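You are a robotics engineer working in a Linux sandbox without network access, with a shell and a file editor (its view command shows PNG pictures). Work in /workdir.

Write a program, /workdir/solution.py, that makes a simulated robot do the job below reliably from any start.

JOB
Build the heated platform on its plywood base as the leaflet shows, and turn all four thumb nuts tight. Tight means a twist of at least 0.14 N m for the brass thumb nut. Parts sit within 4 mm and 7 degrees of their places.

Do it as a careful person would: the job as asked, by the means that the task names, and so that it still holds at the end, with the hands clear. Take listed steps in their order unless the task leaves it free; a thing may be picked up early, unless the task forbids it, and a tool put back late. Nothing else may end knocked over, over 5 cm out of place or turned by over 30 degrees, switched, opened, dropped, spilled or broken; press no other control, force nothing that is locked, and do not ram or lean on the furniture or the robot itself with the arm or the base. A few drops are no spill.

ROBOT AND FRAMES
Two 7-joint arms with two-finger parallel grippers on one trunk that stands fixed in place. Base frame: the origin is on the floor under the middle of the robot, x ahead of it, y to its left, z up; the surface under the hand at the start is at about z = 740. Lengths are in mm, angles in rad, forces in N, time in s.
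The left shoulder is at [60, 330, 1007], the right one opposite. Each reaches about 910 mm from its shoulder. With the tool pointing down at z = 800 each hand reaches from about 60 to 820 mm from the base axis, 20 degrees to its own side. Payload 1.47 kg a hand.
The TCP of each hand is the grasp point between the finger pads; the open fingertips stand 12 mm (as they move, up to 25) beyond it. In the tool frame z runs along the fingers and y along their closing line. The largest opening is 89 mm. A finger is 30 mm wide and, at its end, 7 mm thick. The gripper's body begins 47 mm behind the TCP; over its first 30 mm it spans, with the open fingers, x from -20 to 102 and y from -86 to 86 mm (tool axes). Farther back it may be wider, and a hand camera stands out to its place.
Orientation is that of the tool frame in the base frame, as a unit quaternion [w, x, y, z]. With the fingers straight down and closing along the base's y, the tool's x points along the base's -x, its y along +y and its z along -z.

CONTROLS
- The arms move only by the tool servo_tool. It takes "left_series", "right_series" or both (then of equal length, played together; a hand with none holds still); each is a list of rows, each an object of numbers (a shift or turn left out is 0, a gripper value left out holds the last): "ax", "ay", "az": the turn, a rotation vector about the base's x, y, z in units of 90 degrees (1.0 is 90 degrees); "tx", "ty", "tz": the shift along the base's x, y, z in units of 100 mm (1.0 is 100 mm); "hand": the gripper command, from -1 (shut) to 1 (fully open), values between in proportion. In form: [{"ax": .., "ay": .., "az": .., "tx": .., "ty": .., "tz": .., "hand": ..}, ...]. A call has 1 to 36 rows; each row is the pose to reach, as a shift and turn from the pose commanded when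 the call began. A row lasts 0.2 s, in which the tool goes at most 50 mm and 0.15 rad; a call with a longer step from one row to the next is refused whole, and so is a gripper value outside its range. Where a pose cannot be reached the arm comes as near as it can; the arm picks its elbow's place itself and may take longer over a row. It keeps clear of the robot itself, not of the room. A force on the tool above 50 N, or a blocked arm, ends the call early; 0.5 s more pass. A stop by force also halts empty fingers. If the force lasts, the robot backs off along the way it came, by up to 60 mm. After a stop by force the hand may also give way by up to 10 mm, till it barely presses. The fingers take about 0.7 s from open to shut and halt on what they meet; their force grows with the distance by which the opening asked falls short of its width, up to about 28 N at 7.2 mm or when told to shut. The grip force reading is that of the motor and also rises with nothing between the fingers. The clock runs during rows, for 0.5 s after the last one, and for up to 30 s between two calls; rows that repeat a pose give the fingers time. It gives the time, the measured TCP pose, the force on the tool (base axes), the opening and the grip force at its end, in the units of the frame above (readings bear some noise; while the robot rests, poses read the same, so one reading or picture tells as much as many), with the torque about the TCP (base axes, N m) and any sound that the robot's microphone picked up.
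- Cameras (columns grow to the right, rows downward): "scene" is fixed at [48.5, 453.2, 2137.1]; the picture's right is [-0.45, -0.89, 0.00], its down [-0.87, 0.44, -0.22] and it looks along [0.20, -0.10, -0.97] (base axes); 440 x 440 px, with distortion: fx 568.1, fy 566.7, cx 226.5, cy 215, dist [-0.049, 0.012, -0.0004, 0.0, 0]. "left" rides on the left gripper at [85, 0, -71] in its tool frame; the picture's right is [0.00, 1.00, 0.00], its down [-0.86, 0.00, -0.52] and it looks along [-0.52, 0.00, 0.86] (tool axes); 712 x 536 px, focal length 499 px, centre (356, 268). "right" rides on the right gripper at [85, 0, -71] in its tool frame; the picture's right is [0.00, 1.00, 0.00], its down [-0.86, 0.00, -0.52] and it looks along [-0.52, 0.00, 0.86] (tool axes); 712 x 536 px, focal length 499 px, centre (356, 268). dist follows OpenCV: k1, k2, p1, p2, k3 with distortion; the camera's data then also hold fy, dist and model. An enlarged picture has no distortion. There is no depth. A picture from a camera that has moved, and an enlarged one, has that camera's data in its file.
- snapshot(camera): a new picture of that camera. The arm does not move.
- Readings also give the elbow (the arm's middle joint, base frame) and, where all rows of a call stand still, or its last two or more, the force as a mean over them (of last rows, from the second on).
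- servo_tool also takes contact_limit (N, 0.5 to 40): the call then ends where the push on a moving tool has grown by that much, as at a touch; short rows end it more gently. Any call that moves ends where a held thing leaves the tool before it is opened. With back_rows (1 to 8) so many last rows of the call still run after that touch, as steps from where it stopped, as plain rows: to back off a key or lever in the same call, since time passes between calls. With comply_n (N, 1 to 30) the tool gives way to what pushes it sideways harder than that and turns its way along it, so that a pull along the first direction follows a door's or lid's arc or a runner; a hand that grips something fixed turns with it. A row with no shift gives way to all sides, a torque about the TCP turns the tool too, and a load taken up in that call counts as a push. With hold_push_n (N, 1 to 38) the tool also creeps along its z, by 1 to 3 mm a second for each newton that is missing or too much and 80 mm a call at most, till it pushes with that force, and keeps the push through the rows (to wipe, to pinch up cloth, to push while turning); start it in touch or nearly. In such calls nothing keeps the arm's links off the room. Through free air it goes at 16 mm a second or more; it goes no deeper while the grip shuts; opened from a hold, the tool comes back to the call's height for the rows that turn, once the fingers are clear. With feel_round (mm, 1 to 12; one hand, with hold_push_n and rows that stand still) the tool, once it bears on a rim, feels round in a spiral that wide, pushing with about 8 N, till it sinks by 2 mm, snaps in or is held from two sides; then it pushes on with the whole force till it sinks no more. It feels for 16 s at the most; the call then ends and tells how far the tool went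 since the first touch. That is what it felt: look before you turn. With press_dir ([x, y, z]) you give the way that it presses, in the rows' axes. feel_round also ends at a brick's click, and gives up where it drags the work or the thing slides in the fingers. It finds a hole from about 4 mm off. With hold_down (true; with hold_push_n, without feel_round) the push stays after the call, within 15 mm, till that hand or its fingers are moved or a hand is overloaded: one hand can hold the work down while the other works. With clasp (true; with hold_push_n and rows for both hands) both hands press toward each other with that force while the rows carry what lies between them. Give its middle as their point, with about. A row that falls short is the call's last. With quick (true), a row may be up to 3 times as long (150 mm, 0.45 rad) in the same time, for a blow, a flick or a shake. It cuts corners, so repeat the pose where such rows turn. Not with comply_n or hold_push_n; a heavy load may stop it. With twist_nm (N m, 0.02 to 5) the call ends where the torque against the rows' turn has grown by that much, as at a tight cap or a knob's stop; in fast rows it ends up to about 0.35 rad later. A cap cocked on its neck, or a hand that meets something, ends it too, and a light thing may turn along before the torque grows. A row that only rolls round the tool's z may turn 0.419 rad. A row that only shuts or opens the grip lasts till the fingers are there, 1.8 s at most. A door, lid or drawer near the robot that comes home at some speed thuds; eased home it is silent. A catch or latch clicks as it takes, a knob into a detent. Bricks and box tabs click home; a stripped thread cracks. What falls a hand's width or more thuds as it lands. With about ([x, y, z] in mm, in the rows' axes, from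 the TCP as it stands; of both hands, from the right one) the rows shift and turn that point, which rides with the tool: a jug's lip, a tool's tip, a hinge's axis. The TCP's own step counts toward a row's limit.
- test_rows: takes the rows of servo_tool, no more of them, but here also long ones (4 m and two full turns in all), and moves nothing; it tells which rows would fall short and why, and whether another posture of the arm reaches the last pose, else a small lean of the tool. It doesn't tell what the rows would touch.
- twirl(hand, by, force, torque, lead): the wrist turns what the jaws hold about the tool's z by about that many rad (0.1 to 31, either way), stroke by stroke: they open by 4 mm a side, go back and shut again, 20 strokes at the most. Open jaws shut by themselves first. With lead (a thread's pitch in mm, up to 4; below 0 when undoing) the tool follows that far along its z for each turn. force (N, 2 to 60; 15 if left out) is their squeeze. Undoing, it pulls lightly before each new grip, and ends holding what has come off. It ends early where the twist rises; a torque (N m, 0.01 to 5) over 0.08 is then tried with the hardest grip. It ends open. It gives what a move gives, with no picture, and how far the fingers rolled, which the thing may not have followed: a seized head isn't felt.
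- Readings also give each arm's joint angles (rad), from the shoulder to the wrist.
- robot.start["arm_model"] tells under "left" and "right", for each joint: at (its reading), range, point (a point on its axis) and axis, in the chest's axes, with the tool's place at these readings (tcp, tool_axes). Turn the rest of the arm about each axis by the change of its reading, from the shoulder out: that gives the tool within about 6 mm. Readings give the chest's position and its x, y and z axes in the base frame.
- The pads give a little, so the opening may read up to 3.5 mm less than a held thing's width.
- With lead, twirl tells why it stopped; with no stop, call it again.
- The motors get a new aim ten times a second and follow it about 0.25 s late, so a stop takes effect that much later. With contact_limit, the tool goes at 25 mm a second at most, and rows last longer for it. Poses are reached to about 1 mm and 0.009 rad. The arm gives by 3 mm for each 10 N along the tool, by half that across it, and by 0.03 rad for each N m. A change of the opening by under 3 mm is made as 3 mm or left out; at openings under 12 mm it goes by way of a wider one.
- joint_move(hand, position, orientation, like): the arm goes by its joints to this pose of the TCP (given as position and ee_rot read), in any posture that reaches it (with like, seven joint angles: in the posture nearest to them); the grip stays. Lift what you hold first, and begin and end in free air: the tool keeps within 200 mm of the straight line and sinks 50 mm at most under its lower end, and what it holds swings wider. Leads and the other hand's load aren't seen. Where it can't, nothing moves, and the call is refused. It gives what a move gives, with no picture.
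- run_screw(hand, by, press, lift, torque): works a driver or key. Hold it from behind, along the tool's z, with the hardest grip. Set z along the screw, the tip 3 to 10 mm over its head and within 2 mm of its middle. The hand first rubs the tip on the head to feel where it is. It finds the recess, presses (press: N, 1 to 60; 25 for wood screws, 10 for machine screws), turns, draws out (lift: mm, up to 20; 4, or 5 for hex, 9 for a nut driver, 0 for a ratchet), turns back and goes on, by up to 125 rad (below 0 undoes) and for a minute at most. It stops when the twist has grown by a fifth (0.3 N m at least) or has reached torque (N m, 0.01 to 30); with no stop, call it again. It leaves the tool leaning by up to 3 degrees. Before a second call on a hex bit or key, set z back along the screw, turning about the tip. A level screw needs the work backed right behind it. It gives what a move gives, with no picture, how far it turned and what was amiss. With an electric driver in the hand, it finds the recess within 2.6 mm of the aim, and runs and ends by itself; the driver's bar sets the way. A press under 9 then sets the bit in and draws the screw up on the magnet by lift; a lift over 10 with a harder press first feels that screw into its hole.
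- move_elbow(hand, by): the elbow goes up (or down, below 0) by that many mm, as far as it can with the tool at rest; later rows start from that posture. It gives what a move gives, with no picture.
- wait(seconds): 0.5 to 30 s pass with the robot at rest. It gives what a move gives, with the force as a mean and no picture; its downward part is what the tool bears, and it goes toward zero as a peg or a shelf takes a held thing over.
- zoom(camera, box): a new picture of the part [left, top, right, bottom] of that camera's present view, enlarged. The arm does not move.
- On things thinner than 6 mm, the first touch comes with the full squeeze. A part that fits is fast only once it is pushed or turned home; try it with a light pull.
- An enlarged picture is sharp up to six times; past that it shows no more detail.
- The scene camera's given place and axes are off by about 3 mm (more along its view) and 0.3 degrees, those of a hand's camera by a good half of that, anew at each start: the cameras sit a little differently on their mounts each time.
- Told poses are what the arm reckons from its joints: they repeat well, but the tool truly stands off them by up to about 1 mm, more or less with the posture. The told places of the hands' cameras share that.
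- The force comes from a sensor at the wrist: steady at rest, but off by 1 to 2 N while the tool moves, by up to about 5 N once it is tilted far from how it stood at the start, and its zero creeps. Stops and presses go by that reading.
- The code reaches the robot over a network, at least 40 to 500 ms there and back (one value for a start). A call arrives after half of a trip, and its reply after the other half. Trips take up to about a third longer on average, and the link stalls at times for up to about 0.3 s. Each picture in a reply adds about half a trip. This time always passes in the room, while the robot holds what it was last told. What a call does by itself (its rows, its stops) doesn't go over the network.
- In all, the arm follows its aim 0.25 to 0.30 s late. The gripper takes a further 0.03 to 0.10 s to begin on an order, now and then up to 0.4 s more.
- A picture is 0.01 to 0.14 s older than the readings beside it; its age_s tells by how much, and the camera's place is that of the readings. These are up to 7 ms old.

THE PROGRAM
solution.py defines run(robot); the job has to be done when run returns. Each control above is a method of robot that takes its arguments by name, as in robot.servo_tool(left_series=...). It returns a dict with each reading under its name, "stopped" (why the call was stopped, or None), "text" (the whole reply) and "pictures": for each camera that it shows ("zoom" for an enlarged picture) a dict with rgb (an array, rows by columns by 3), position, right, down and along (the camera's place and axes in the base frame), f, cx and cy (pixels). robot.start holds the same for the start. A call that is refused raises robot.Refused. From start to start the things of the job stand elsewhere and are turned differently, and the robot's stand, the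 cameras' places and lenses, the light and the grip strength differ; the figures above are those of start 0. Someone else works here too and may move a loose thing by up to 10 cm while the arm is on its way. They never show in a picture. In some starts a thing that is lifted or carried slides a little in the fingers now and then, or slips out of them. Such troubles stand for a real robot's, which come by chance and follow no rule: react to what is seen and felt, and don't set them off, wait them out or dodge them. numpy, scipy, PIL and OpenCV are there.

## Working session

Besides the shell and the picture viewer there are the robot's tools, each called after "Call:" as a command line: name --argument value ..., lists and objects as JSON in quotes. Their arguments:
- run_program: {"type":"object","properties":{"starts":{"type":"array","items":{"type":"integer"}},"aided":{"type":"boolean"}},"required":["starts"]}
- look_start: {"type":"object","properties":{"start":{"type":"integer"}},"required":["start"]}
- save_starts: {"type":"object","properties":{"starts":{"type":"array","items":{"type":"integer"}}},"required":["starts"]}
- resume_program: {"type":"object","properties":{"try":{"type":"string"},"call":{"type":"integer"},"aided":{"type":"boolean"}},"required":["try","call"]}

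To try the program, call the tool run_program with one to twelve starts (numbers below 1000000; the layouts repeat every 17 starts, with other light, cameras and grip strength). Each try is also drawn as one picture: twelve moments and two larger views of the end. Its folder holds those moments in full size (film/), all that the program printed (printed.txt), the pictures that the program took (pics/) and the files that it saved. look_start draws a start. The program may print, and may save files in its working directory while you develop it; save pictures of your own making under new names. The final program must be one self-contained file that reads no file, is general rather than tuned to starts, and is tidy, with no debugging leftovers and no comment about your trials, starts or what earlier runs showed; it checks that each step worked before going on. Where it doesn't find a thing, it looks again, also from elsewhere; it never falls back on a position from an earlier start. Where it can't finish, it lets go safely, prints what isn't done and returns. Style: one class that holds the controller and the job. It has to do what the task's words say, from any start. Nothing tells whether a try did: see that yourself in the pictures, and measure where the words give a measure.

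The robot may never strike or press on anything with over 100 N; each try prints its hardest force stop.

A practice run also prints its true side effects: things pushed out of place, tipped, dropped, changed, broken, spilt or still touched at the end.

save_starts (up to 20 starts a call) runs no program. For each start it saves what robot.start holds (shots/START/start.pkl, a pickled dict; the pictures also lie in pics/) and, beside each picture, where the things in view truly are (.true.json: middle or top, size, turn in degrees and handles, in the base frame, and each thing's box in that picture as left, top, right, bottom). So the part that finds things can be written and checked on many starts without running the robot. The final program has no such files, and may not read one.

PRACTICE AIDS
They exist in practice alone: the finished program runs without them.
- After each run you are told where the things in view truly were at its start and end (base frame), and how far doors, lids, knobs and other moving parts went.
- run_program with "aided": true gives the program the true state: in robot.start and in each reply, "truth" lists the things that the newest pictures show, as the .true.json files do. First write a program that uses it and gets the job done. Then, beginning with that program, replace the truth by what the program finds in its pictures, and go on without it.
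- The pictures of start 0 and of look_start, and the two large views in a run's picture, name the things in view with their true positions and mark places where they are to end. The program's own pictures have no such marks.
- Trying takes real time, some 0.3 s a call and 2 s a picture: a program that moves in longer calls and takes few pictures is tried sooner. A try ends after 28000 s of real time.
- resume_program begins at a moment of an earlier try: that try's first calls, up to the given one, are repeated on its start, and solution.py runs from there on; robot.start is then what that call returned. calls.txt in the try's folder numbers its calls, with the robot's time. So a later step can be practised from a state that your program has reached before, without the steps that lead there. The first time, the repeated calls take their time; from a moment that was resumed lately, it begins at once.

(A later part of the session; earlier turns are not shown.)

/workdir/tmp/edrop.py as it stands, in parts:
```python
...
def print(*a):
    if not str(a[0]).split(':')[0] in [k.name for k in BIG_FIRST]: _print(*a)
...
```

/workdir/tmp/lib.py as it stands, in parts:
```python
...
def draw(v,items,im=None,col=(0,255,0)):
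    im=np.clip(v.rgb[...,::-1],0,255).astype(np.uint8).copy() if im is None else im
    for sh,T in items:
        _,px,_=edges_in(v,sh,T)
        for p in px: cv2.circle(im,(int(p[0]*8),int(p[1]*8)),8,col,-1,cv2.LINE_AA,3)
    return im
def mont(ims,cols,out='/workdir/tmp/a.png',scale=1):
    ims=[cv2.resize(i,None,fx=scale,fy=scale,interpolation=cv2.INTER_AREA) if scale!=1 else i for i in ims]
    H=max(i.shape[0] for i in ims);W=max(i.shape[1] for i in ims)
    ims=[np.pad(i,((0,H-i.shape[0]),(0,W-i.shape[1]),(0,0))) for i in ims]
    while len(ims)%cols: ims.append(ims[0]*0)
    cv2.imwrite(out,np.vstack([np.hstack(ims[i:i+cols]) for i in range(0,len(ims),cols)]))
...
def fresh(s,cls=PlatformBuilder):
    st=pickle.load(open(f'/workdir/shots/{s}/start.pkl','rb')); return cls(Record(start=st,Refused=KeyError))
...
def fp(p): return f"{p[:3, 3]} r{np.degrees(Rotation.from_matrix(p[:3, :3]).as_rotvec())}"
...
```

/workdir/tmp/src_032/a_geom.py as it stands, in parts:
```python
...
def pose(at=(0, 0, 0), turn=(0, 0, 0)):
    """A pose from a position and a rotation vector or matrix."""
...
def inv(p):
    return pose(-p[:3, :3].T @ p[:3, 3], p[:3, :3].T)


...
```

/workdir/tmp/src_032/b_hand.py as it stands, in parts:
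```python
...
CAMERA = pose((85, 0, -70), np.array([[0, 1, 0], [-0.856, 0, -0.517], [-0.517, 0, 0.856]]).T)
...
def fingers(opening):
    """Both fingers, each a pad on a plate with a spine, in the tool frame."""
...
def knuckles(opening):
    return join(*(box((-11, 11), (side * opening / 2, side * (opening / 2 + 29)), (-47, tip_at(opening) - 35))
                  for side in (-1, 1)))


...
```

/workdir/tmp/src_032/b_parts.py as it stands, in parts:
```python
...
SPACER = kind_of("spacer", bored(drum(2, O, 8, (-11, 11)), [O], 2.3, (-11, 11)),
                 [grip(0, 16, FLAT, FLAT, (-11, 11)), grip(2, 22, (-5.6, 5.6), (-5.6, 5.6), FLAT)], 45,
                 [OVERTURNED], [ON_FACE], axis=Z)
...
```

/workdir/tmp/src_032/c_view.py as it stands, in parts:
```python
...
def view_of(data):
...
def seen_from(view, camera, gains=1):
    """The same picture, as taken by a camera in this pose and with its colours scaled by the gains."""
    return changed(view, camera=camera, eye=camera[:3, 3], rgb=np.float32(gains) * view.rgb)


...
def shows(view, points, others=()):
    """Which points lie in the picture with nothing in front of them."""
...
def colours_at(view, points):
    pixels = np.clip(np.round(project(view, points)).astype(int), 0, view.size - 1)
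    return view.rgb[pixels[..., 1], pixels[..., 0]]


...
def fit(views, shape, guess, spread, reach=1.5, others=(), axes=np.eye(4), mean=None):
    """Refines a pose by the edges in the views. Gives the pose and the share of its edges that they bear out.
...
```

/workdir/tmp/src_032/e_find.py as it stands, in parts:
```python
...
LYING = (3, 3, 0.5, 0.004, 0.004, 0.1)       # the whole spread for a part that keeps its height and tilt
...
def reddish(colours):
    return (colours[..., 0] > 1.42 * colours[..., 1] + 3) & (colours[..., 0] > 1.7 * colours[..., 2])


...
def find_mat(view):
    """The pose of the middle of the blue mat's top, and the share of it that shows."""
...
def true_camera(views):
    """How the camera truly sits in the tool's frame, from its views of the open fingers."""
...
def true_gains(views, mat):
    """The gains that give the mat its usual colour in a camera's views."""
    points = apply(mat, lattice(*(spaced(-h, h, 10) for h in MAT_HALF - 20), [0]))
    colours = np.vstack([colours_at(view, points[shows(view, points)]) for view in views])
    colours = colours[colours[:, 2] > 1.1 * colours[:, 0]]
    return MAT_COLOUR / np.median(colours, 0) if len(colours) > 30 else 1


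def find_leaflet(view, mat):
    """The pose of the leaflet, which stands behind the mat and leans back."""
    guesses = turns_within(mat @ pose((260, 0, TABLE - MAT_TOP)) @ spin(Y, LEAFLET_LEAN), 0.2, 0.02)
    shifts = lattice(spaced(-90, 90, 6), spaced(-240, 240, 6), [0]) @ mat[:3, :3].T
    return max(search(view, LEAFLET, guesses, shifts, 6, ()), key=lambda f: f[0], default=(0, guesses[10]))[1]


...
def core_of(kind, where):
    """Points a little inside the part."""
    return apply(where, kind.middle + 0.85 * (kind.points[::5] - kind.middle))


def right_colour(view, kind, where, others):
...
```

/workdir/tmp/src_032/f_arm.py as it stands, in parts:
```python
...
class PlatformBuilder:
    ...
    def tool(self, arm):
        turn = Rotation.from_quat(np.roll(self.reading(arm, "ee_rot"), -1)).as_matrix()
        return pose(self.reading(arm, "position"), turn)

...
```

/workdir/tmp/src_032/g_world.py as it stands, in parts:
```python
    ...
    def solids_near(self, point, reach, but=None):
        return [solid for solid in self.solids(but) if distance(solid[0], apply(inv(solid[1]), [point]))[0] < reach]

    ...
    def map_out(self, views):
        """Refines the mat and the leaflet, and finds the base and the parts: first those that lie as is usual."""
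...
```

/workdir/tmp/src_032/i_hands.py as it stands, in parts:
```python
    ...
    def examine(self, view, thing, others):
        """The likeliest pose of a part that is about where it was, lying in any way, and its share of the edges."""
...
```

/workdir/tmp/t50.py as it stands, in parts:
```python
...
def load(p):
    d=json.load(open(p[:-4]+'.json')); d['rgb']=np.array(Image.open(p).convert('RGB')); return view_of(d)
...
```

```bash
cd /workdir && cat src/c_view.py src/b_parts.py; cat tmp/lib.py
```

```text
# --------------------------------------------------------------------------------------------------------- pictures
# A view is a picture with its camera. Its screens are (shape, pose, margin) of what may stand in front of things.

WITNESSES = 100
BLEED, BLEED_SPREAD = -0.25, 0.4


def view_of(data):
    axes = Rotation.from_matrix(np.array([data["right"], data["down"], data["along"]]).T).as_matrix()
    camera, rgb = pose(data["position"], axes), np.ascontiguousarray(data["rgb"], np.float32)
    if data.get("dist") is not None:
        lens, ideal = (np.array([[data["f"], 0, data["cx"]], [0, fy, data["cy"]], [0, 0, 1]], float)
                       for fy in (data.get("fy", data["f"]), data["f"]))
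        rgb = cv2.undistort(rgb, lens, np.array(data["dist"], float), None, ideal)
    return Record(camera=camera, eye=camera[:3, 3], f=float(data["f"]), rgb=rgb, size=np.array(rgb.shape[1::-1]),
                  centre=np.array([data["cx"], data["cy"]]) - 0.5, screens=[], cache={}, explained=None)


def changed(view, **fields):
    return Record(**{**vars(view), "cache": {}, **fields})


def seen_from(view, camera, gains=1):
    """The same picture, as taken by a camera in this pose and with its colours scaled by the gains."""
    return changed(view, camera=camera, eye=camera[:3, 3], rgb=np.float32(gains) * view.rgb)


def project(view, points):
    local = (np.asarray(points, float) - view.eye) @ view.camera[:3, :3]
    return view.centre + view.f * local[..., :2] / np.maximum(local[..., 2:], 1)


def on_plane(view, pixels, z):
    """Where the sight lines through the pixels meet the level z."""
    local = (np.asarray(pixels, float) - view.centre) / view.f
    rays = np.concatenate([local, np.ones_like(local[..., :1])], -1) @ view.camera[:3, :3].T
    return view.eye + rays * (z - view.eye[2]) / np.minimum(rays[..., 2:], -1e-3)


def scale_at(view, point):
    """Pixels per mm."""
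    return view.f / max((point - view.eye) @ view.camera[:3, 2], 1)


def shows(view, points, others=()):
    """Which points lie in the picture with nothing in front of them."""
    pixels = project(view, points)
    seen = np.all((pixels > 3) & (pixels < view.size - 4), 1)
    for shape, where, margin in [*view.screens, *others]:
        if seen.any():
            back = inv(where)
            seen[seen] = ~hides(shape, apply(back, view.eye), apply(back, points[seen]), margin)
    return seen


def colours_at(view, points):
    pixels = np.clip(np.round(project(view, points)).astype(int), 0, view.size - 1)
    return view.rgb[pixels[..., 1], pixels[..., 0]]


def edges_in(view, shape, where, others=(), most=9999):
    """The shape's edge points that show in the view, with their pixels and their normals in the picture.

    With others None, only the shape itself counts as being in the way.
    """
    points, tangents = edges_in_sight(shape, apply(inv(where), view.eye), most)
    points, tangents = apply(where, points), tangents @ where[:3, :3].T
    seen = slice(None) if others is None else shows(view, points, others)
    points, pixels = points[seen], project(view, points[seen])
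    along = unit(project(view, points + 0.1 * tangents[seen]) - pixels)
    return points, pixels, along[:, ::-1] * [-1, 1]


def smoothed(view, sigma):
    """The picture with its dark tones lifted, and blurred."""
    if sigma not in view.cache:
        view.cache[sigma] = cv2.GaussianBlur(np.sqrt(view.rgb * 255 + 1500), (0, 0), sigma)
    return view.cache[sigma]


def nearest_steps(view, pixels, normals, reach):
    """For each pixel the likeliest colour step along its normal: its offset, clearness (0 to 1) and rise (-1 to 1)."""
    pitch = 1 if reach < 24 else 2 if reach < 60 else 3
    ticks = np.arange(-int(reach / pitch) - 3, int(reach / pitch) + 4) * float(pitch)
    profile = 0
    for side in (-1.5, 0, 1.5):
        start = pixels + side * pitch * normals[:, ::-1] * [1, -1]
        grid = (start[:, None] + ticks[:, None] * normals[:, None]).astype(np.float32)
        profile = profile + cv2.remap(smoothed(view, 0.7 * pitch), grid, None, cv2.INTER_LINEAR,
                                      borderMode=cv2.BORDER_REPLICATE) / 3
    slope = norm(profile[:, 2:] - profile[:, :-2], 2)
    left, height, right = slope[:, :-2], slope[:, 1:-1], slope[:, 2:]
    nearby = cv2.dilate(height.astype(np.float32), np.ones((1, 11), np.uint8))
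    peak = (height > left) & (height >= right) & (height > 5) & (height > 0.3 * nearby)
    offsets = ticks[2:-2] + pitch * np.clip(0.5 * (left - right) / np.minimum(left - 2 * height + right, -1e-6), -1, 1)
    clear = peak * height / (height + 12)
    best = np.arange(len(pixels)), np.argmax(clear / (1 + (2 * offsets / reach) ** 2), 1)
    return offsets[best], clear[best], np.tanh((profile[:, 4:] - profile[:, :-4]).mean(2)[best] / 30)


def edge_maps(view, level):
    """How well an edge of each of 8 directions fits at each place, at 1 / level of the picture's resolution."""
    if ("edges", level) not in view.cache:
        small = cv2.resize(smoothed(view, 0.4 + 0.25 * level), None, fx=1 / level, fy=1 / level,
                           interpolation=cv2.INTER_AREA)
        gx, gy = (cv2.Scharr(small, cv2.CV_32F, *d) / 16 for d in ((1, 0), (0, 1)))
        xx, yy, xy = np.sum(gx * gx, 2), np.sum(gy * gy, 2), np.sum(gx * gy, 2)
        height, angle = np.sqrt(xx + yy), 0.5 * np.arctan2(2 * xy, xx - yy)
        cell = np.ones((3, 3), np.uint8)
        clear = height ** 3 / (height ** 2 + 14 ** 2) / (cv2.dilate(height, cell) + 1e-3)
        if view.explained is not None:
            explained = cv2.resize(view.explained, clear.shape[::-1], interpolation=cv2.INTER_AREA)
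            clear = np.minimum(clear, 1 - 0.7 * explained)
        maps = [(clear * np.cos(angle - k * PI / 8) ** 6).astype(np.float32) for k in range(8)]
        view.cache["edges", level] = np.array([np.pad((m + cv2.dilate(m, cell)) / 2, 1) for m in maps])
    return view.cache["edges", level]


def edge_scores(view, points, normals, shifts, level):
    """The mean edge response at the points, under each of the shifts."""
    maps = edge_maps(view, level)
    bins = (np.round(np.arctan2(normals[:, 1], normals[:, 0]) * 8 / PI) % 8).astype(np.int32)
    local, moves = ((v @ view.camera[:3, :3]).T.astype(np.float32) for v in (points - view.eye, shifts))
    zoom = view.f / level / np.maximum(local[2] + moves[2, :, None], 1)
    column, row = (np.clip((local[k] + moves[k, :, None]) * zoom + float((view.centre[k] + 0.5) / level + 1), 0,
                           maps.shape[2 - k] - 1).astype(np.int32) for k in (0, 1))
    return maps.take((bins * maps.shape[1] + row) * maps.shape[2] + column).mean(-1)


def search(view, shape, guesses, shifts, step, others=None):
    """Tries each guessed pose under each shift. Gives each guess's best score and pose, the best first."""
    level = int(np.clip(round(step * scale_at(view, guesses[0][:3, 3])), 1, 16))
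    found = []
    for guess in guesses:
        points, _, normals = edges_in(view, shape, guess, others, 200 if others is None else 500)
        if len(points) >= 12:
            scores = edge_scores(view, points, normals, shifts, level)
            found.append((scores.max(), shifted(guess, shifts[scores.argmax()])))
    return sorted(found, key=lambda f: -f[0])


def fit(views, shape, guess, spread, reach=1.5, others=(), axes=np.eye(4), mean=None):
    """Refines a pose by the edges in the views. Gives the pose and the share of its edges that they bear out.

    spread tells how far the pose may be from mean (the guess, if left out): three shifts and three turns along axes.
    A seventh unknown is how far bright areas bleed over their edges. Errors along an edge go together, so all the
    points count for no more than WITNESSES separate ones.
    """
    frame = np.pad(np.kron(np.eye(2), axes[:3, :3]), (0, 1)) + np.diag([0] * 6 + [1])
    prior = frame @ np.diag(1 / np.square([*spread, BLEED_SPREAD])) @ frame.T
    mean, where, share = guess if mean is None else mean, guess, 0.0
    for part in (1, 0.7, 0.5, 0.3, 0.2, 0.12, 0.12):
        terms = []
        for view in views:
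            points, pixels, normals = edges_in(view, shape, where, others)
            if len(points):
                scale = scale_at(view, points.mean(0))
                width = max(reach * part * scale, 2.5)
                offsets, clear, rise = nearest_steps(view, pixels, normals, width)
                slope = np.stack([np.sum(normals * (project(view, points + 0.01 * d) - pixels), 1) / 0.01
                                  for d in (X, Y, Z)], -1)
                terms.append((np.c_[slope, np.cross(points - where[:3, 3], slope), rise], offsets,
                              clear / (1.2 ** 2 + (0.16 * scale) ** 2), np.full(len(points), width / 2.5),
                              (clear > 0) * max(0.3 * scale, 1.3)))
        if sum(len(t[0]) for t in terms) < 12:
            return guess, 0.0
        rows, misses, weights, widths, slack = map(np.concatenate, zip(*terms))
        pull = prior @ np.r_[mean[:3, 3] - where[:3, 3], turn_between(where, mean), BLEED]
        change = np.zeros(7)
        for _ in range(4):
            robust = min(1, WITNESSES / len(rows)) * weights / (1 + ((misses - rows @ change) / widths) ** 2) ** 2
            change = np.linalg.solve(rows.T @ (robust[:, None] * rows) + prior, rows.T @ (robust * misses) + pull)
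        where, share = turned(shifted(where, change[:3]), change[3:6]), np.mean(np.abs(misses - rows @ change) < slack)
    return where, share


# ------------------------------------------------------------------------------------------------------------ parts

SIDES = (-1, 1)
TABLE, MAT_TOP = 740.0, 750.0
MAT_HALF, MAT_COLOUR = np.array([150, 390]), np.array([100, 135, 168])
MAT = join(box((-150, 150), (-390, 390), (-10, 0)), loop(oblong((-150, 150), (-390, 390)), 2, 0))
LEAFLET = join(box((0, 4), (-213, 213), (0, 305)), loop(oblong((-213, 213), (0, 305)), 0, 0))
LEAFLET_ROOM = box((-5, 9), (-219, 219), (-3, 311))
LEAFLET_LEAN = np.radians(31)
STUDS = [(46 * sx, 46 * sy) for sy in (1, -1) for sx in SIDES]
STUD_TOP = 45.0
BOARD = join(box((-95, 122), (-76, 90), (-9, 0)), loop(oblong((-95, 122), (-76, 90)), 2, 0),
             *(loop(oblong((24.75 * sx, 45.25 * sx), (59.35 * sy, 64.65 * sy)), 2, 0) for sx in SIDES for sy in SIDES))
CUT_FACES = join(*(box((24.75 * sx, 45.25 * sx), (59.35 * sy, 64.65 * sy), (0, 0)) for sx in SIDES for sy in SIDES),
                 *(box((x, x), (-76, 90), (-9, 0)) for x in (-95, 122)),
                 *(box((-95, 122), (y, y), (-9, 0)) for y in (-76, 90)))
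FENCES = join(box((-55, 78), (-82.5, -76), (-9, -3)), box((-55, 78), (90, 96.5), (-9, -3)),
              box((-101.5, -95), (-43, 56), (-9, -3)), box((122, 128.5), (-43, 56), (-9, -3)))


def base_fittings():
    """The studs and the motor's pocket. The base's frame lies on the board, midway between the studs."""
    def rim(out):
        return oblong((88.6 - out, 114.6 + out), (8.45 - out, 67.55 + out))
    parts = [loop(rim(0), 2, 0), loop(rim(2.9), 2, 0), loop(rim(2.9), 2, 5), loop(rim(1.7), 2, 5)]
    parts += [box(x, (5.55, 70.45), (0, 4.8)) for x in ((85.7, 88.6), (114.6, 117.5))]
    parts += [box((85.7, 117.5), y, (0, 4.8)) for y in ((5.55, 8.45), (67.55, 70.45))]
    for stud in STUDS:
        parts += [rod(2, stud, 2, (0, 42.5)), rod(2, stud, 0.8, (42.5, STUD_TOP), False), ring(2, stud, 2, 0)]
    return join(*parts)


def wall_shape():
    half = [(25, 0), (25, -7.7), (25.8, -8.5), (44.2, -8.5), (45, -7.7), (45, 0), (84, 0), (84, 24), (80.8, 24),
            (79.3, 22.5), (79.3, 9), (64.7, 9), (64.7, 22.5), (63.2, 24)]
    y = (-2.5, 2.5)
    parts = [prism(half + [(-x, z) for x, z in half[::-1]], 1, y), box((-84, 84), y, (0, 9)),
             box((-64.5, 64.5), y, (0, 24))]
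    parts += [box((s * a, s * b), y, z) for s in SIDES for a, b, z in ((25.3, 44.7, (-8.5, 0)), (79.5, 84, (0, 24)))]
    return join(*parts, *(ring(1, (x, 12), 2.8, level) for x in (-20, 0, 20) for level in y))


def block_shape():
    top = [(4.8, -6.5), (10, -6.5), (10, -2.85), (7, -2.85), (7, 2.85), (10, 2.85), (10, 6.5), (4.8, 6.5)]
    parts = [box((-7, 7), (-6.5, 6.5), (-7, 0))]
    for sx in SIDES:
        parts += [loop([(sx * x, y) for x, y in top], 2, 11), box((3.3 * sx, 7 * sx), (-6.5, 6.5), (-7, 9)),
                  box((4.8 * sx, 7 * sx), (-6.5, 6.5), (9, 11))]
        parts += [line((sx * x, -y, z), (sx * x, y, z)) for x, y, z in ((3.3, 6.5, 9), (3.3, 6.5, 0), (7, 2.85, -7))]
        for sy in SIDES:
            runs = [[(0, 6.5, 0), (3.3, 6.5, 0), (3.3, 6.5, 9), (4.8, 6.5, 11)], [(7, 2.85, -7), (7, 2.85, 11)],
                    [(9, 2.85, -11), (9, 6.5, -11)]]
            runs += [[(0, y, -11), (9, y, -11), (10, y, -9.8), (10, y, 11)] for y in (2.85, 6.5)]
            for run in runs:
                run = np.array(run) * [sx, sy, 1]
                parts += map(line, run, run[1:])
            parts += [box((4.8 * sx, 10 * sx), (2.85 * sy, 6.5 * sy), (-9.8, 11)),
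                      box((0, 9 * sx), (2.85 * sy, 6.5 * sy), (-11, 0))]
    return join(*parts)


def bored(shape, holes, radius, levels):
    return join(shape, *(ring(2, hole, radius, level) for hole in holes for level in levels))


def motor_shape():
    """The foot, the gearbox, the can with its cap, the shaft and the pinion."""
    shaft = (0, 17)
    return join(brick((-12.6, 12.6), (-28.6, 28.6), (0, 3.6)), rounded_box((-12.25, 12.25), (0, 27.8), (3.6, 30), 2),
                drum(1, shaft, 10.95, (-26.8, 0)), drum(1, shaft, 7.7, (-29, -26.8)), rod(1, shaft, 2.4, (27.8, 44)),
                drum(1, shaft, 11.8, (36.1, 41.9)))


def heater_shape():
    """The plate, with a ring round each hole, and the connector."""
    plate = bored(brick((-50, 50), (-50, 50), (0, 1.6)), STUDS, 2.4, [1.6])
    return join(bored(plate, STUDS, 3.86, [1.6]), brick((-50, -38), (-12, 12), (1.6, 15.8)))


def grip(axis, width, x, y, z):
    """A place to hold a part: the closing axis, the width, and the points midway between the pads that touch."""
    return Record(axis=AXES[axis], width=width, points=lattice(*(spaced(*span, 1.5) for span in (x, y, z))))


def kind_of(name, shape, grips, entry, twins=(), lying=(), stand=None, axis=None, red=False):
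    """A kind of part, upright in its own frame.

    entry is how far above its seat it first meets the rest of the work. twins are turns that leave it the same, lying
    those into its other ways to rest, leaning those from which it tips into the nearest of these, and doubles those
    that leave it looking much the same. stand is what it is laid out on, and axis the one that it is round about.
    red tells its colour, and pale holds points on it that must be in sight and are not red. A slat is long and flat,
    so that one hand cannot stand it up from its side.
    """
    points = skin(shape, 2.0)
    middle = (points.min(0) + points.max(0)) / 2
    radius = norm(points - middle, 1).max()
    return Record(name=name, shape=shape, grips=grips, entry=entry, twins=[np.eye(4), *twins],
                  rests=[np.eye(4), *lying], leaning=[], doubles=[], stand=stand, axis=axis, red=red, pale=None,
                  slat=False, points=points, middle=middle, radius=radius, big=radius > 45)


ABOUT_FACE, OVERTURNED, ON_FACE, ON_SIDE = spin(Z, PI), spin(X, PI), spin(X, PI / 2), spin(Y, PI / 2)
FLAT, O = (0, 0), (0, 0)
RUBBER = join(drum(1, O, 8, (-53.5, 53.5)), drum(1, O, 3, (-71, -53.5)))
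CRADLES = join(*(brick((3.7 * sx, 9 * sx), (59 * sy, 65 * sy), (-18.7, 3.1)) for sx in SIDES for sy in SIDES))

SPACER = kind_of("spacer", bored(drum(2, O, 8, (-11, 11)), [O], 2.3, (-11, 11)),
                 [grip(0, 16, FLAT, FLAT, (-11, 11)), grip(2, 22, (-5.6, 5.6), (-5.6, 5.6), FLAT)], 45,
                 [OVERTURNED], [ON_FACE], axis=Z)
NUT = kind_of("thumb nut", bored(join(drum(2, O, 10.9, (-5, 5)), drum(2, O, 6, (-8, -5))), [O], 2.1, (-8, 5)),
              [grip(0, 22, FLAT, FLAT, (-5, 5)), grip(2, 13, (-4.2, 4.2), (-4.2, 4.2), (-1.5, -1.5))], 7.2,
              lying=[ON_FACE, OVERTURNED], axis=Z)
WALL = kind_of("wall", wall_shape(),
               [grip(1, 5, (-62, 62), FLAT, (1, 24)),
                *(grip(2, 24, x, (-2.5, 2.5), (12, 12))
                  for x in ((-23, 23), (-63, -46), (46, 63), (-84, -79), (79, 84)))],
               8.5, [ABOUT_FACE], [ON_FACE], brick((-54.6, 54.6), (-10, 10), (-9.7, -0.2)))
BLOCK = kind_of("bearing block", block_shape(),
                [grip(1, 13, (-10, 10), FLAT, (-11, 11)), grip(0, 20, FLAT, (-6.5, 6.5), (-10, 11))], 19,
                [ABOUT_FACE], [ON_FACE, ON_SIDE, OVERTURNED], red=True)
MOTOR = kind_of("motor", motor_shape(),
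                [grip(0, 24.5, FLAT, (2, 26), (6, 28)), grip(1, 73, (-1.8, 1.8), (7.5, 7.5), (15.2, 18.8))], 5,
                lying=[ON_SIDE, inv(ON_SIDE), OVERTURNED])
HEATER = kind_of("heater", heater_shape(),
                 [grip(0, 12, (-44, -44), (-12, 12), (2, 15.5)), grip(1, 24, (-50, -38), FLAT, (2, 15.5))], 23,
                 stand=join(*(brick((-43, 41), (27 * s, 33 * s), (-9.7, 0)) for s in SIDES)), red=True)
BAR = kind_of("clamp bar", bored(brick((-54, 54), (-7, 7), (-5, 5)), [(-46, 0), (46, 0)], 2.4, (-5, 5)),
              [grip(1, 14, (-54, 54), FLAT, (-5, 5)), grip(2, 10, (-54, 54), (-7, 7), FLAT)], 21.4,
              [ABOUT_FACE, OVERTURNED, ABOUT_FACE @ OVERTURNED], [ON_FACE])
GEARED = kind_of("geared roller", join(RUBBER, rod(1, O, 3, (53.5, 74)), drum(1, O, 17, (74, 80))),
                 [grip(0, 16, FLAT, (-50, 50), FLAT)], 11, stand=join(CRADLES), axis=Y, red=True)
IDLER = kind_of("idler roller", join(RUBBER, drum(1, O, 3, (53.5, 71))), [grip(0, 16, FLAT, (-50, 50), FLAT)], 11,
                [ABOUT_FACE], stand=join(CRADLES), axis=Y, red=True)
GEARED.rests = [spin(X, 0.07)]
SPACER.leaning, NUT.leaning = ([spin(X, np.radians(angle)) for angle in angles] for angles in ([15], [30, 45, 105]))
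NUT.doubles = BLOCK.doubles = [OVERTURNED]
HEATER.doubles, HEATER.pale = [spin(Z, k * PI / 2) for k in (1, 2, 3)], lattice((-46, -42), (-8, 0, 8), [15.8])
WALL.slat = BAR.slat = True
HEATER_FACE = box((-34, 48), (-48, 48), (1.6, 1.6))
THREAD, PITCH = 4.2, 0.7    # how far above its seat a nut meets the thread, and how far it sinks in one turn
TWIST, TIGHT = 0.2, 0.15    # in N m: the twist that ends the running down, and the least that a nut must then bear
NUT_DEPTH = 20.5            # from the TCP to the middle of a nut that is being turned
FITTINGS = base_fittings()
BASE = join(BOARD, FITTINGS, FENCES)

# The leaflet's steps: each kind with its seats in the base's frame.
STEPS = [(SPACER, [(*stud, 11) for stud in STUDS]), (WALL, [(0, 62, 0), (0, -62, 0)]),
         (BLOCK, [(72 * sx, 62 * sy, 16) for sy in (1, -1) for sx in SIDES]), (MOTOR, [(101.6, 38, 0)]),
         (HEATER, [(0, 0, 22)]), (BAR, [(0, 46, 28.6), (0, -46, 28.6)]), (NUT, [(*stud, 41.6) for stud in STUDS]),
         (GEARED, [(72, 0, 19)]), (IDLER, [(-72, 0, 19)])]
BIG_FIRST = [HEATER, WALL, GEARED, IDLER, BAR, MOTOR, BLOCK, NUT, SPACER]


def count_of(kind):
    return sum(len(seats) for other, seats in STEPS if other is kind)
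import sys,pickle,glob,os
_src=''.join(open(f).read() for f in sorted(glob.glob('/workdir/src/[a-y]_*.py')))
if open('/workdir/tmp/_all.py').read()!=_src: open('/workdir/tmp/_all.py','w').write(_src)
sys.path.insert(0,'/workdir/tmp')
from _all import *
np.set_printoptions(precision=3,suppress=True,linewidth=170)
def pic(f):
    d=pickle.load(open(f,'rb'))
    return list(d['pictures'].values())[0] if 'pictures' in d else d
def rect(v,T,xr,yr,ppm=4,grid=10):
    "rectify on plane z=0 of frame T; columns along x, rows along -y"
    xs=np.arange(xr[0],xr[1],1/ppm); ys=np.arange(yr[1],yr[0],-1/ppm)
    P=np.stack([*np.meshgrid(xs,ys),np.zeros((len(ys),len(xs)))],-1)
    im=cv2.remap(v.rgb,project(v,apply(T,P)).astype(np.float32),None,cv2.INTER_CUBIC)[...,::-1].copy()
    ov=im.copy()
    for x in np.arange(np.ceil(xr[0]/grid)*grid,xr[1],grid):
        u=int(round((x-xr[0])*ppm)); cv2.line(ov,(u,0),(u,9999),(0,255,0),1); cv2.putText(im,f'{x:g}',(u+1,10),0,0.35,(0,0,255),1);cv2.putText(ov,f'{x:g}',(u+1,10),0,0.35,(0,0,255),1)
    for y in np.arange(np.ceil(yr[0]/grid)*grid,yr[1],grid):
        u=int(round((yr[1]-y)*ppm)); cv2.line(ov,(0,u),(9999,u),(0,255,0),1); cv2.putText(im,f'{y:g}',(0,u-1),0,0.35,(0,0,255),1);cv2.putText(ov,f'{y:g}',(0,u-1),0,0.35,(0,0,255),1)
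    return cv2.addWeighted(im,0.7,ov,0.3,0)
def draw(v,items,im=None,col=(0,255,0)):
    im=np.clip(v.rgb[...,::-1],0,255).astype(np.uint8).copy() if im is None else im
    for sh,T in items:
        _,px,_=edges_in(v,sh,T)
        for p in px: cv2.circle(im,(int(p[0]*8),int(p[1]*8)),8,col,-1,cv2.LINE_AA,3)
    return im
def mont(ims,cols,out='/workdir/tmp/a.png',scale=1):
    ims=[cv2.resize(i,None,fx=scale,fy=scale,interpolation=cv2.INTER_AREA) if scale!=1 else i for i in ims]
    H=max(i.shape[0] for i in ims);W=max(i.shape[1] for i in ims)
    ims=[np.pad(i,((0,H-i.shape[0]),(0,W-i.shape[1]),(0,0))) for i in ims]
    while len(ims)%cols: ims.append(ims[0]*0)
    cv2.imwrite(out,np.vstack([np.hstack(ims[i:i+cols]) for i in range(0,len(ims),cols)]))
def bundle(make,par,groups,poses,fixed=(),reach=(2,1.2,0.7,0.4,0.3),pspread=(2,2,2,.006,.006,.006),dspread=2.0):
    """fit dims par (dict) of shape make(par) with one pose per group of views"""
    par=dict(par); par0=dict(par); keys=[k for k in par if k not in fixed]; poses=[p.copy() for p in poses]; p0=[p.copy() for p in poses]
    alle=all_edges
    for rc in reach:
      for rep in range(2):
        sh=make(par); shs=[]
        for k in keys:
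            e=1e-4; s=make({**par,k:par[k]+e})
            if len(s.points)!=len(sh.points): e=-e; s=make({**par,k:par[k]+e})
            shs.append((s,e))
        A=[];b=[];w=[];wd=[];n=len(keys)+6*len(groups)
        for gi,g in enumerate(groups):
            T=poses[gi]
            for v in g:
                eye=apply(inv(T),v.eye); P,tg=alle(sh,eye); m=~hides(sh,eye,P,-0.12); W=apply(T,P); m&=shows(v,W)
                if not m.any(): continue
                W=W[m]; px=project(v,W); al=unit(project(v,W+0.1*tg[m]@T[:3,:3].T)-px); nr=al[:,::-1]*[-1,1]
                sc=scale_at(v,W.mean(0)); width=max(rc*sc,2.5); off,cl,_=nearest_steps(v,px,nr,width)
                mv=np.stack([project(v,W+0.01*d)-px for d in np.eye(3)],-1)/0.01; sl=np.einsum('ni,nij->nj',nr,mv)
                J=np.zeros((len(W),n))
                for j,(s,e) in enumerate(shs):
                    Q=alle(s,eye)[0]
                    if len(Q)==len(P): J[:,j]=np.sum(sl*(apply(T,Q[m])-W),1)/e
                J[:,len(keys)+6*gi:len(keys)+6*gi+6]=np.c_[sl,np.cross(W-T[:3,3],sl)]
                A.append(J/sc);b.append(off/sc);w.append(cl/((0.6/sc)**2+0.05**2));wd.append(np.full(len(W),width/2.5/sc))
        A=np.vstack(A);b,w,wd=map(np.concatenate,(b,w,wd))
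        pr=np.r_[np.full(len(keys),1/dspread**2),np.tile(1/np.square(pspread),len(groups))]
        pull=np.r_[[par0[k]-par[k] for k in keys],np.concatenate([np.r_[a[:3,3]-T[:3,3],turn_between(T,a)] for a,T in zip(p0,poses)])]*pr
        x=np.zeros(n)
        for _ in range(4):
            r=w/(1+((b-A@x)/wd)**2)**2; H=A.T@(r[:,None]*A)+np.diag(pr); x=np.linalg.solve(H,A.T@(r*b)+pull)
        for j,k in enumerate(keys): par[k]+=x[j]
        for gi,T in enumerate(poses):
            c=x[len(keys)+6*gi:][:6]; poses[gi]=pose(T[:3,3]+c[:3],pose(turn=c[3:])[:3,:3]@T[:3,:3])
    sd=np.sqrt(np.diag(np.linalg.inv(H)))
    print(' '.join(f'{k}={par[k]:.2f}({sd[j]:.2f})' for j,k in enumerate(keys)), '| med res %.3f'%np.median(np.abs((b-A@x)[w>0])))
    return par,poses


def tview(p):
    v=view_of(p); v.tool=pose(p['tool'][:3,3],v.camera[:3,:3]@CAMERA[:3,:3].T); o=round(p['opening']*2)/2
    v.screens=[(fingers(o),v.tool,.4),(knuckles(o),v.tool,0)]; return seen_from(v,v.tool@CAMERA)
import time,json
offs=[(0,0),(100,-50),(0,-100),(100,100),(50,0),(150,0),(100,-100),(100,100),(100,-100),(100,50),(100,50),(200,50),(0,0),(200,-50),(150,50),(50,-50),(100,50)]
def survey(s):
    d=glob.glob(f'/workdir/runs/00[89]_start{s}')[0]; out=[]
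    for ks in ((0,),(1,2,3)):
        own=[tview(pic(f'{d}/sv{k}.pkl')) for k in ks]; C=true_camera(own); g=true_gains(own,pose((403+offs[s][0],290+offs[s][1],750))); out+=[seen_from(v,v.tool@C,g) for v in own]
    return out
def fresh(s,cls=PlatformBuilder):
    st=pickle.load(open(f'/workdir/shots/{s}/start.pkl','rb')); return cls(Record(start=st,Refused=KeyError))
def dump(b,f):
    K=BIG_FIRST.index if 0 else (lambda k:[i for i,x in enumerate(BIG_FIRST) if x is k][0])
    pickle.dump(dict(mat=b.mat,base=b.base,leaflet=b.leaflet,things=[(K(t.kind),t.pose,t.score) for t in b.things],stands=[([i for i,k in enumerate(BIG_FIRST) if k.stand is sh][0],T) for sh,T in b.stands]),open(f,'wb'))
def world(s):
    b=fresh(s); d=pickle.load(open(f'/workdir/tmp/world{s}.pkl','rb')); b.mat,b.base,b.leaflet=d['mat'],d['base'],d['leaflet']
    b.things=[Record(kind=BIG_FIRST[i],pose=T,score=sc,seat=None,failures=0,drifts=0,moves=0) for i,T,sc in d['things']]; b.stands=[(BIG_FIRST[i].stand,T) for i,T in d['stands']]
    return b
def rv(run,n):
    d=pickle.load(open(f'/workdir/runs/{run}/v/{n}.pkl','rb')); rgb=cv2.imread(f'/workdir/runs/{run}/v/{n}.png')[...,::-1].astype(np.float32); o=round(d['opening']*2)/2
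    v=Record(camera=d['camera'],eye=d['camera'][:3,3],f=d['f'],rgb=rgb,size=np.array(rgb.shape[1::-1]),centre=d['centre'],cache={},explained=None,tool=d['tool'],side=d['side'],state=d['state'],opening=d['opening'])
    v.screens=[(fingers(o),v.tool,.4),(knuckles(o),v.tool,0)]; return v
def restore(d,s=None):
    b=fresh(d['layout'] if s is None else s)
    b.mat,b.base,b.leaflet,b.last_seen=(d[k] for k in ('mat','base','leaflet','last_seen'))
    b.last_seen=b.last_seen if isinstance(b.last_seen,dict) else {}
    b.things=[Record(**{'drifts':0,'moves':0,**t,'kind':BIG_FIRST[t['kind']]}) for t in d['things']]
    b.stands=[(BIG_FIRST[i].stand,T) for i,T in d['stands']]
    for a,e in zip(b.arms,d['arms']): vars(a).update({**e,'chain':Record(**e['chain']),'held':None if e['held'] is None else b.things[e['held']]})
    return b
def truth(s,name):
    return [t for f in sorted(glob.glob(f'/workdir/shots/{s}/pics/*.true.json')) for t in json.load(open(f))['things'] if name in t['name']]
def fp(p): return f"{p[:3, 3]} r{np.degrees(Rotation.from_matrix(p[:3, :3]).as_rotvec())}"
def tr(run,n,name):
    t=pickle.load(open(f'/workdir/runs/{run}/v/{n}.pkl','rb')).get('truth') or []
    t=t['things'] if isinstance(t,dict) else t
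    return [x for x in t if name in x['name'] and 'centre' in x]
def vns(run): return sorted(int(os.path.basename(f)[:-4]) for f in glob.glob(f'/workdir/runs/{run}/v/*.pkl'))
def drops(run):
    import re
    for l in open(f'/workdir/runs/{run}/log.txt'):
        m=re.match(r'\[(\d+) \d+s\] DROP ([a-z ]+) (\d+) from \[(.*?)\] at \[(.*?)\]',l)
        if m: yield int(m[1]),m[2],int(m[3]),np.fromstring(m[5],sep=' ')
```

```bash
cd /workdir && cat src/f_arm.py; cat runs/033_start90817/pics/086_zoom.json; cat mk
```

```text
# ---------------------------------------------------------------------------------------------------------- the job

STATIONS = (-280, 350, 135, -80)   # places along the mat from which it is surveyed
HANDOVER = (430, 0, 900)           # where a part goes from one hand to the other
PUSH = 30.0                        # how far a part is pushed that cannot be grasped where it lies
ATTEMPTS = 20                      # at each seat
FELL_SHORT = "the arm fell short"


class PlatformBuilder:
    """The controller and the job. A step that fails raises RuntimeError, and is then tried afresh."""

    def __init__(self, robot):
        self.robot = robot
        self.readings = dict(robot.start)
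        chest = pose(self.readings["chest position"], np.array(self.readings["chest axes"]).T)
        self.arms = []
        for side, outward in (("left", 1), ("right", -1)):
            chain = chain_of(robot.start["arm_model"][side], chest)
            rest = pose((chain.points[0][0] + 200, chain.points[0][1] + 250 * outward, 1000), Z * (PI + outward)) @ DOWN
            self.arms.append(Record(side=side, chain=chain, rest=rest, camera=CAMERA, gains=1, held=None, failed=[]))
            self.take_aim(self.arms[-1])
        self.mat = self.base = self.leaflet = None
        self.things, self.stands, self.ghosts = [], [], []
        self.last_seen, self.hunt_due = {}, True
        self.dice = np.random.default_rng(0)
        self.troubles = (RuntimeError, ValueError, IndexError, cv2.error, robot.Refused)

    # ------------------------------------------------------------------------------------------------------ readings

    def call(self, control, **arguments):
        reply = getattr(self.robot, control)(**arguments)
        self.readings.update(reply)
        return reply

    def reading(self, arm, name):
        return np.array(self.readings[f"{arm.side}_{name}"], float)

    def tool(self, arm):
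        turn = Rotation.from_quat(np.roll(self.reading(arm, "ee_rot"), -1)).as_matrix()
        return pose(self.reading(arm, "position"), turn)

    def opening(self, arm):
        return float(self.reading(arm, "opening"))

    def look(self, arm, points=None):
        """A view from the hand's camera, enlarged to the points if any are given."""
        if points is None:
            reply = self.call("snapshot", camera=arm.side)
        else:
            whole = seen_from(view_of(self.robot.start["pictures"][arm.side]), self.tool(arm) @ arm.camera)
            pixels = np.clip(project(whole, points), 0, whole.size)
            half = np.clip(np.max(np.ptp(pixels, axis=0) / whole.size), 1 / 6, 1) * whole.size / 2
            middle = np.clip((pixels.min(0) + pixels.max(0)) / 2, half, whole.size - half)
            corners = np.r_[middle - half, middle + half].round()
            reply = self.call("zoom", camera=arm.side, box=[int(v) for v in corners])
        view, opening = view_of(next(iter(reply["pictures"].values()))), round(self.opening(arm) * 2) / 2
        view.tool = pose(self.reading(arm, "position"), view.camera[:3, :3] @ CAMERA[:3, :3].T)
        view.screens = [(fingers(opening), view.tool, 0.4), (knuckles(opening), view.tool, 0)]
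        return seen_from(view, view.tool @ arm.camera, arm.gains)

    # -------------------------------------------------------------------------------------------------------- motion

    def take_aim(self, arm):
        """After a move that ended by itself, the commanded pose is known only from where the tool stands."""
        arm.aim, arm.doubt = self.tool(arm), 1.0

    def trim_aim(self, arm):
        """Each landing in free air tells a little more about the commanded pose."""
        tool, arm.doubt = self.tool(arm), arm.doubt / (1 + arm.doubt) + 0.02
        arm.aim = turned(shifted(arm.aim, arm.doubt * (tool - arm.aim)[:3, 3]), arm.doubt * turn_between(arm.aim, tool))

    def play(self, arm, poses, width=None, **options):
        """Runs the poses as rows. Gives why the arm stopped early, or None."""
        stopped, start = None, arm.aim
        while poses and not stopped:
            count = next((k for k, p in enumerate(poses[:36]) if gap(arm.aim, p)[1] > 2.9), 36)
            rows = []
            for p in poses[:count]:
                steps = np.r_[(p[:3, 3] - arm.aim[:3, 3]) / 100, turn_between(arm.aim, p) / (PI / 2)]
                rows.append(dict(zip(("tx", "ty", "tz", "ax", "ay", "az"), map(float, steps))))
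                if width is not None:
                    rows[-1]["hand"] = float(np.clip(2 * width / FULL_OPENING - 1, -1, 1))
            stopped = self.call("servo_tool", **{f"{arm.side}_series": rows}, **options)["stopped"]
            arm.aim, poses = poses[:count][-1], poses[count:]
            stopped = stopped or (None if self.arrived(arm, arm.aim) else FELL_SHORT)
        if stopped:
            self.take_aim(arm)
        self.check_load(arm, start)
        return stopped

    def check_load(self, arm, start):
        """A part that is gone from the fingers has fallen some way back toward the start, as the arm stops late."""
        if arm.held and self.opening(arm) < 2:
            back = (start - arm.aim)[:3, 3]
            self.forget(arm.held, arm.aim[:3, 3] + unit(back) * min(norm(back), 90))
            arm.held = None
            raise RuntimeError("it slipped out of the fingers")

    def move(self, arm, *targets, step=45.0, **options):
        """Goes straight from target to target. Gives why the arm stopped early, or None."""
        poses = [arm.aim]
        for target in targets:
            poses += path(poses[-1], target, step)
        return self.play(arm, poses[1:], **options)

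    def grip(self, arm, width):
        self.play(arm, [arm.aim], width)

    def bulk(self, arm):
        """Points round the hand and its load, in the tool's frame."""
        load = [apply(arm.hold, extent_of(arm.held.kind.shape))] if arm.held else []
        return np.vstack([extent_of(fingers(20)), skin(WRIST, 30), *load])

    def raised(self, arm, tool):
        return shifted(tool, Z * max(0, CRUISE - apply(tool, self.bulk(arm))[:, 2].min()))

    def route(self, arm, start, end, roll):
        """Poses across the mat. Near the leaflet, the hand turns over the mat's middle."""
        poses = path(start, end, roll=roll)
        if any(distance(LEAFLET, apply(inv(self.leaflet) @ p, self.bulk(arm))).min() < 25 for p in poses[:-1]):
            middle = apply(self.mat, apply(inv(self.mat), (start + end)[:3, 3] / 2) * [0, 1, 1])
            before, after = pose(middle, start[:3, :3]), pose(middle, end[:3, :3])
            poses = path(start, before) + path(before, after, roll=roll) + path(after, end)
        return [self.raised(arm, p) for p in poses]

    def travel(self, arm, target, width=None):
        """Goes up, across and down to the target."""
        for other in self.arms:
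            if other is not arm and not other.held and target is not arm.rest:
                self.park(other)
        joints = posture(arm.chain, target)
        roll = None if joints is None else roll_by_joints(arm.chain, self.reading(arm, "joint angles"), joints)
        start, end = self.raised(arm, arm.aim), self.raised(arm, target)
        stopped = self.play(arm, path(arm.aim, start) + self.route(arm, start, end, roll) + path(end, target), width)
        if stopped == FELL_SHORT and gap(arm.aim, end)[0] < 30 and gap(arm.aim, end)[1] < 0.3:
            stopped = self.move(arm, target)
        if joints is not None and (stopped == FELL_SHORT or not stopped and self.cramped(arm)):
            self.unwind(arm, shifted(end, 70 * Z), joints)
            stopped = self.move(arm, target)
        if stopped:
            raise RuntimeError(f"the {arm.side} hand did not get there")
        self.trim_aim(arm)

    def cramped(self, arm):
        return np.abs(self.reading(arm, "joint angles") - arm.chain.limits)[:, ::2].min() < 0.05

    def unwind(self, arm, target, joints):
        """Goes up, and then by the joints, where a straight way has led into a joint's limit."""
        self.move(arm, shifted(self.raised(arm, arm.aim), 70 * Z))
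        self.call("joint_move", hand=arm.side, position=target[:3, 3].tolist(), like=joints.tolist(),
                  orientation=np.roll(Rotation.from_matrix(target[:3, :3]).as_quat(), 1).tolist())
        self.take_aim(arm)

    def arrived(self, arm, target):
        shift, turn = gap(self.tool(arm), target)
        return shift < 6 and turn < 0.06

    def park(self, arm):
        if not self.arrived(arm, arm.rest):
            self.travel(arm, arm.rest)

    def look_down(self, arms, place, headings, centred=False):
        """Takes a camera, with the fingers wide open, to a place in the mat's frame. Gives the arm, or None.

        If centred, it stands back so far that the spot under that place lies in the clear part of its picture.
        """
        options = []
        for arm, heading, tilt in itertools.product(arms, headings, (0.35, 0.15)):
            tool = pose(turn=self.mat[:3, :3]) @ spin(Z, heading) @ spin(Y, tilt) @ DOWN
            sight = apply(pose(turn=(tool @ CAMERA)[:3, :3]), (0, -0.14, 1))
            eye = apply(self.mat, place) + centred * place[2] * (sight / sight[2] - Z)
            tool = shifted(tool, eye - (tool @ CAMERA)[:3, 3])
            joints = posture(arm.chain, tool)
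            if joints is not None:
                options.append((self.effort(arm, joints) - 5 * tilt, arm, tool))
        for _, arm, tool in sorted(options, key=lambda option: option[0])[:2]:
            try:
                self.travel(arm, tool, FULL_OPENING)
                return arm
            except self.troubles as trouble:
                print(f"looking: {trouble}")
        return None

    def effort(self, arm, *postures):
        """A cost for going through the postures, for nearing the joints' limits, and for repeating a failed grasp."""
        steps = np.abs(np.diff([self.reading(arm, "joint angles"), *postures], axis=0)).max(1).sum()
        room = np.minimum(postures - arm.chain.limits[0], arm.chain.limits[1] - postures)
        stretch = np.maximum(1.1 - np.array(postures)[:, 3], 0).sum()
        repeats = sum(np.abs(joints - postures[0]).max() < 0.12 for joints in arm.failed)
        return (0.15 * steps + np.maximum(0.5 - room, 0).sum() + stretch + repeats ** 2
                + 0.7 * self.arrived(arm, arm.rest))
{"position": [488.9, 862.1, 879.2], "right": [0.9819, 0.1894, -0.0037], "down": [0.1637, -0.8386, 0.5197], "along": [0.0954, -0.5108, -0.8544], "f": 1908.6, "cx": 344.5, "cy": 214.4, "age_s": 0.108}#!/bin/bash
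cd /workdir; cat src/[a-y]_*.py > solution.py
if [ -n "$1" ]; then cat tmp/devbase.py "$1" >> solution.py; else cat src/z_*.py >> solution.py; fi
python3 -m py_compile solution.py && date
```

```bash
cd /workdir && cat > tmp/t61.py <<'EOF'
"""replay inspect on clean-run pictures"""
from lib import *
from PIL import Image
def cv(run,n,opening):
    p=glob.glob(f'/workdir/runs/{run}/pics/{n:03d}_*.png')[0]
    d=json.load(open(p[:-4]+'.json')); d['rgb']=np.array(Image.open(p).convert('RGB')); v=view_of(d)
    v.tool=v.camera@inv(CAMERA); v.screens=[(fingers(opening),v.tool,.4),(knuckles(opening),v.tool,0)]; return v
run='033_start90817'
def setup():
    b=fresh(3)
    d=json.load(open(f'/workdir/runs/{run}/pics/000_scene.json')); d['rgb']=np.array(Image.open(f'/workdir/runs/{run}/pics/000_scene.png').convert('RGB'))
    v=view_of(d); b.mat,_=find_mat(v); b.leaflet=find_leaflet(v,b.mat)
    views=[]
    for ks in ((4,),(8,11,13)):
        own=[cv(run,k,89) for k in ks]; own=[seen_from(v,v.tool@CAMERA) for v in own]; C=true_camera(own); g=true_gains(own,b.mat); views+=[seen_from(v,v.tool@C,g) for v in own]
    b.map_out(views); return b,C,g
if __name__=='__main__':
    b,C,g=setup(); print(g, fp(b.mat))
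    for t in b.things:
        if t.kind is SPACER: print(fp(t.pose),t.score)
    th=max((t for t in b.things if t.kind is SPACER),key=lambda t:t.pose[1,3]); p0=th.pose
    ims=[]
    for n in (70,75,86,90,95,100,105,111,117):
        v=cv(run,n,32); v=seen_from(v,v.tool@C,g); th.pose=p0
        others=b.solids_near(th.pose[:3,3],SPACER.radius+60,th)
        w,s=b.examine(v,th,others); f=fit([v],SPACER.shape,th.pose,LYING,2,others)
        pts=core_of(SPACER,w); c=colours_at(v,pts[shows(v,pts,others)])
        print(n,fp(w),round(s,2),right_colour(v,SPACER,w,others),'plain',fp(f[0]),round(f[1],2),'red',reddish(c).mean().round(2))
        ims.append(draw(v,[(SPACER.shape,w)]))
    mont(ims,3,scale=0.7)
EOF
cd tmp && OMP_NUM_THREADS=1 timeout 500 python3 t61.py
```

```text
[0.962 0.944 0.923] [503.401 362.642 749.919] r[-0.    -0.    -0.071]
[446.647 722.164 760.869] r[0.015 0.033 0.   ] 0.963855421686747
[433.832 618.234 760.879] r[0.013 0.002 0.   ] 0.9615384615384616
[505.49  780.045 751.037] r[-0.011 -0.003 -0.   ] 0.9156626506024096
[493.961 588.444 760.881] r[ 0.002 -0.002 -0.   ] 0.9038461538461539
70 [509.596 777.671 748.49 ] r[60.881 86.038 92.295] 0.61 True plain [504.244 780.685 750.991] r[-0.017  0.002 -0.001] 0.18 red 0.0
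75 [509.729 768.321 748.48 ] r[ 75.298 -63.417 -71.6  ] 0.58 True plain [505.399 781.405 750.99 ] r[-0.013  0.003 -0.001] 0.2 red 0.0
86 [509.828 767.923 748.011] r[ 72.165 -64.547 -64.569] 0.57 True plain [504.747 781.151 751.017] r[-0.016 -0.001 -0.001] 0.2 red 0.0
90 [507.303 767.108 748.003] r[74.428 60.637 60.606] 0.57 True plain [506.654 781.327 751.   ] r[-0.012  0.004 -0.001] 0.2 red 0.0
95 [508.975 767.673 747.995] r[70.461 67.64  67.501] 0.56 True plain [506.065 781.454 750.994] r[-0.014  0.004 -0.001] 0.17 red 0.0
100 [501.074 769.283 748.551] r[ 62.254 -79.38  -79.265] 0.61 True plain [507.242 780.945 750.98 ] r[-0.014 -0.004 -0.   ] 0.17 red 0.0
105 [490.866 798.511 747.979] r[55.073 87.891 87.83 ] 0.65 True plain [505.826 778.913 751.034] r[-0.012  0.01  -0.002] 0.31 red 0.0
111 [498.375 801.98  747.975] r[ 67.511 -67.538 -59.85 ] 0.65 True plain [505.806 778.454 751.076] r[-0.01  -0.002 -0.   ] 0.28 red 0.0
117 [486.005 764.199 749.401] r[81.812 41.045 31.636] 0.63 True plain [508.069 780.69  750.971] r[-0.013 -0.003 -0.   ] 0.18 red 0.0
```

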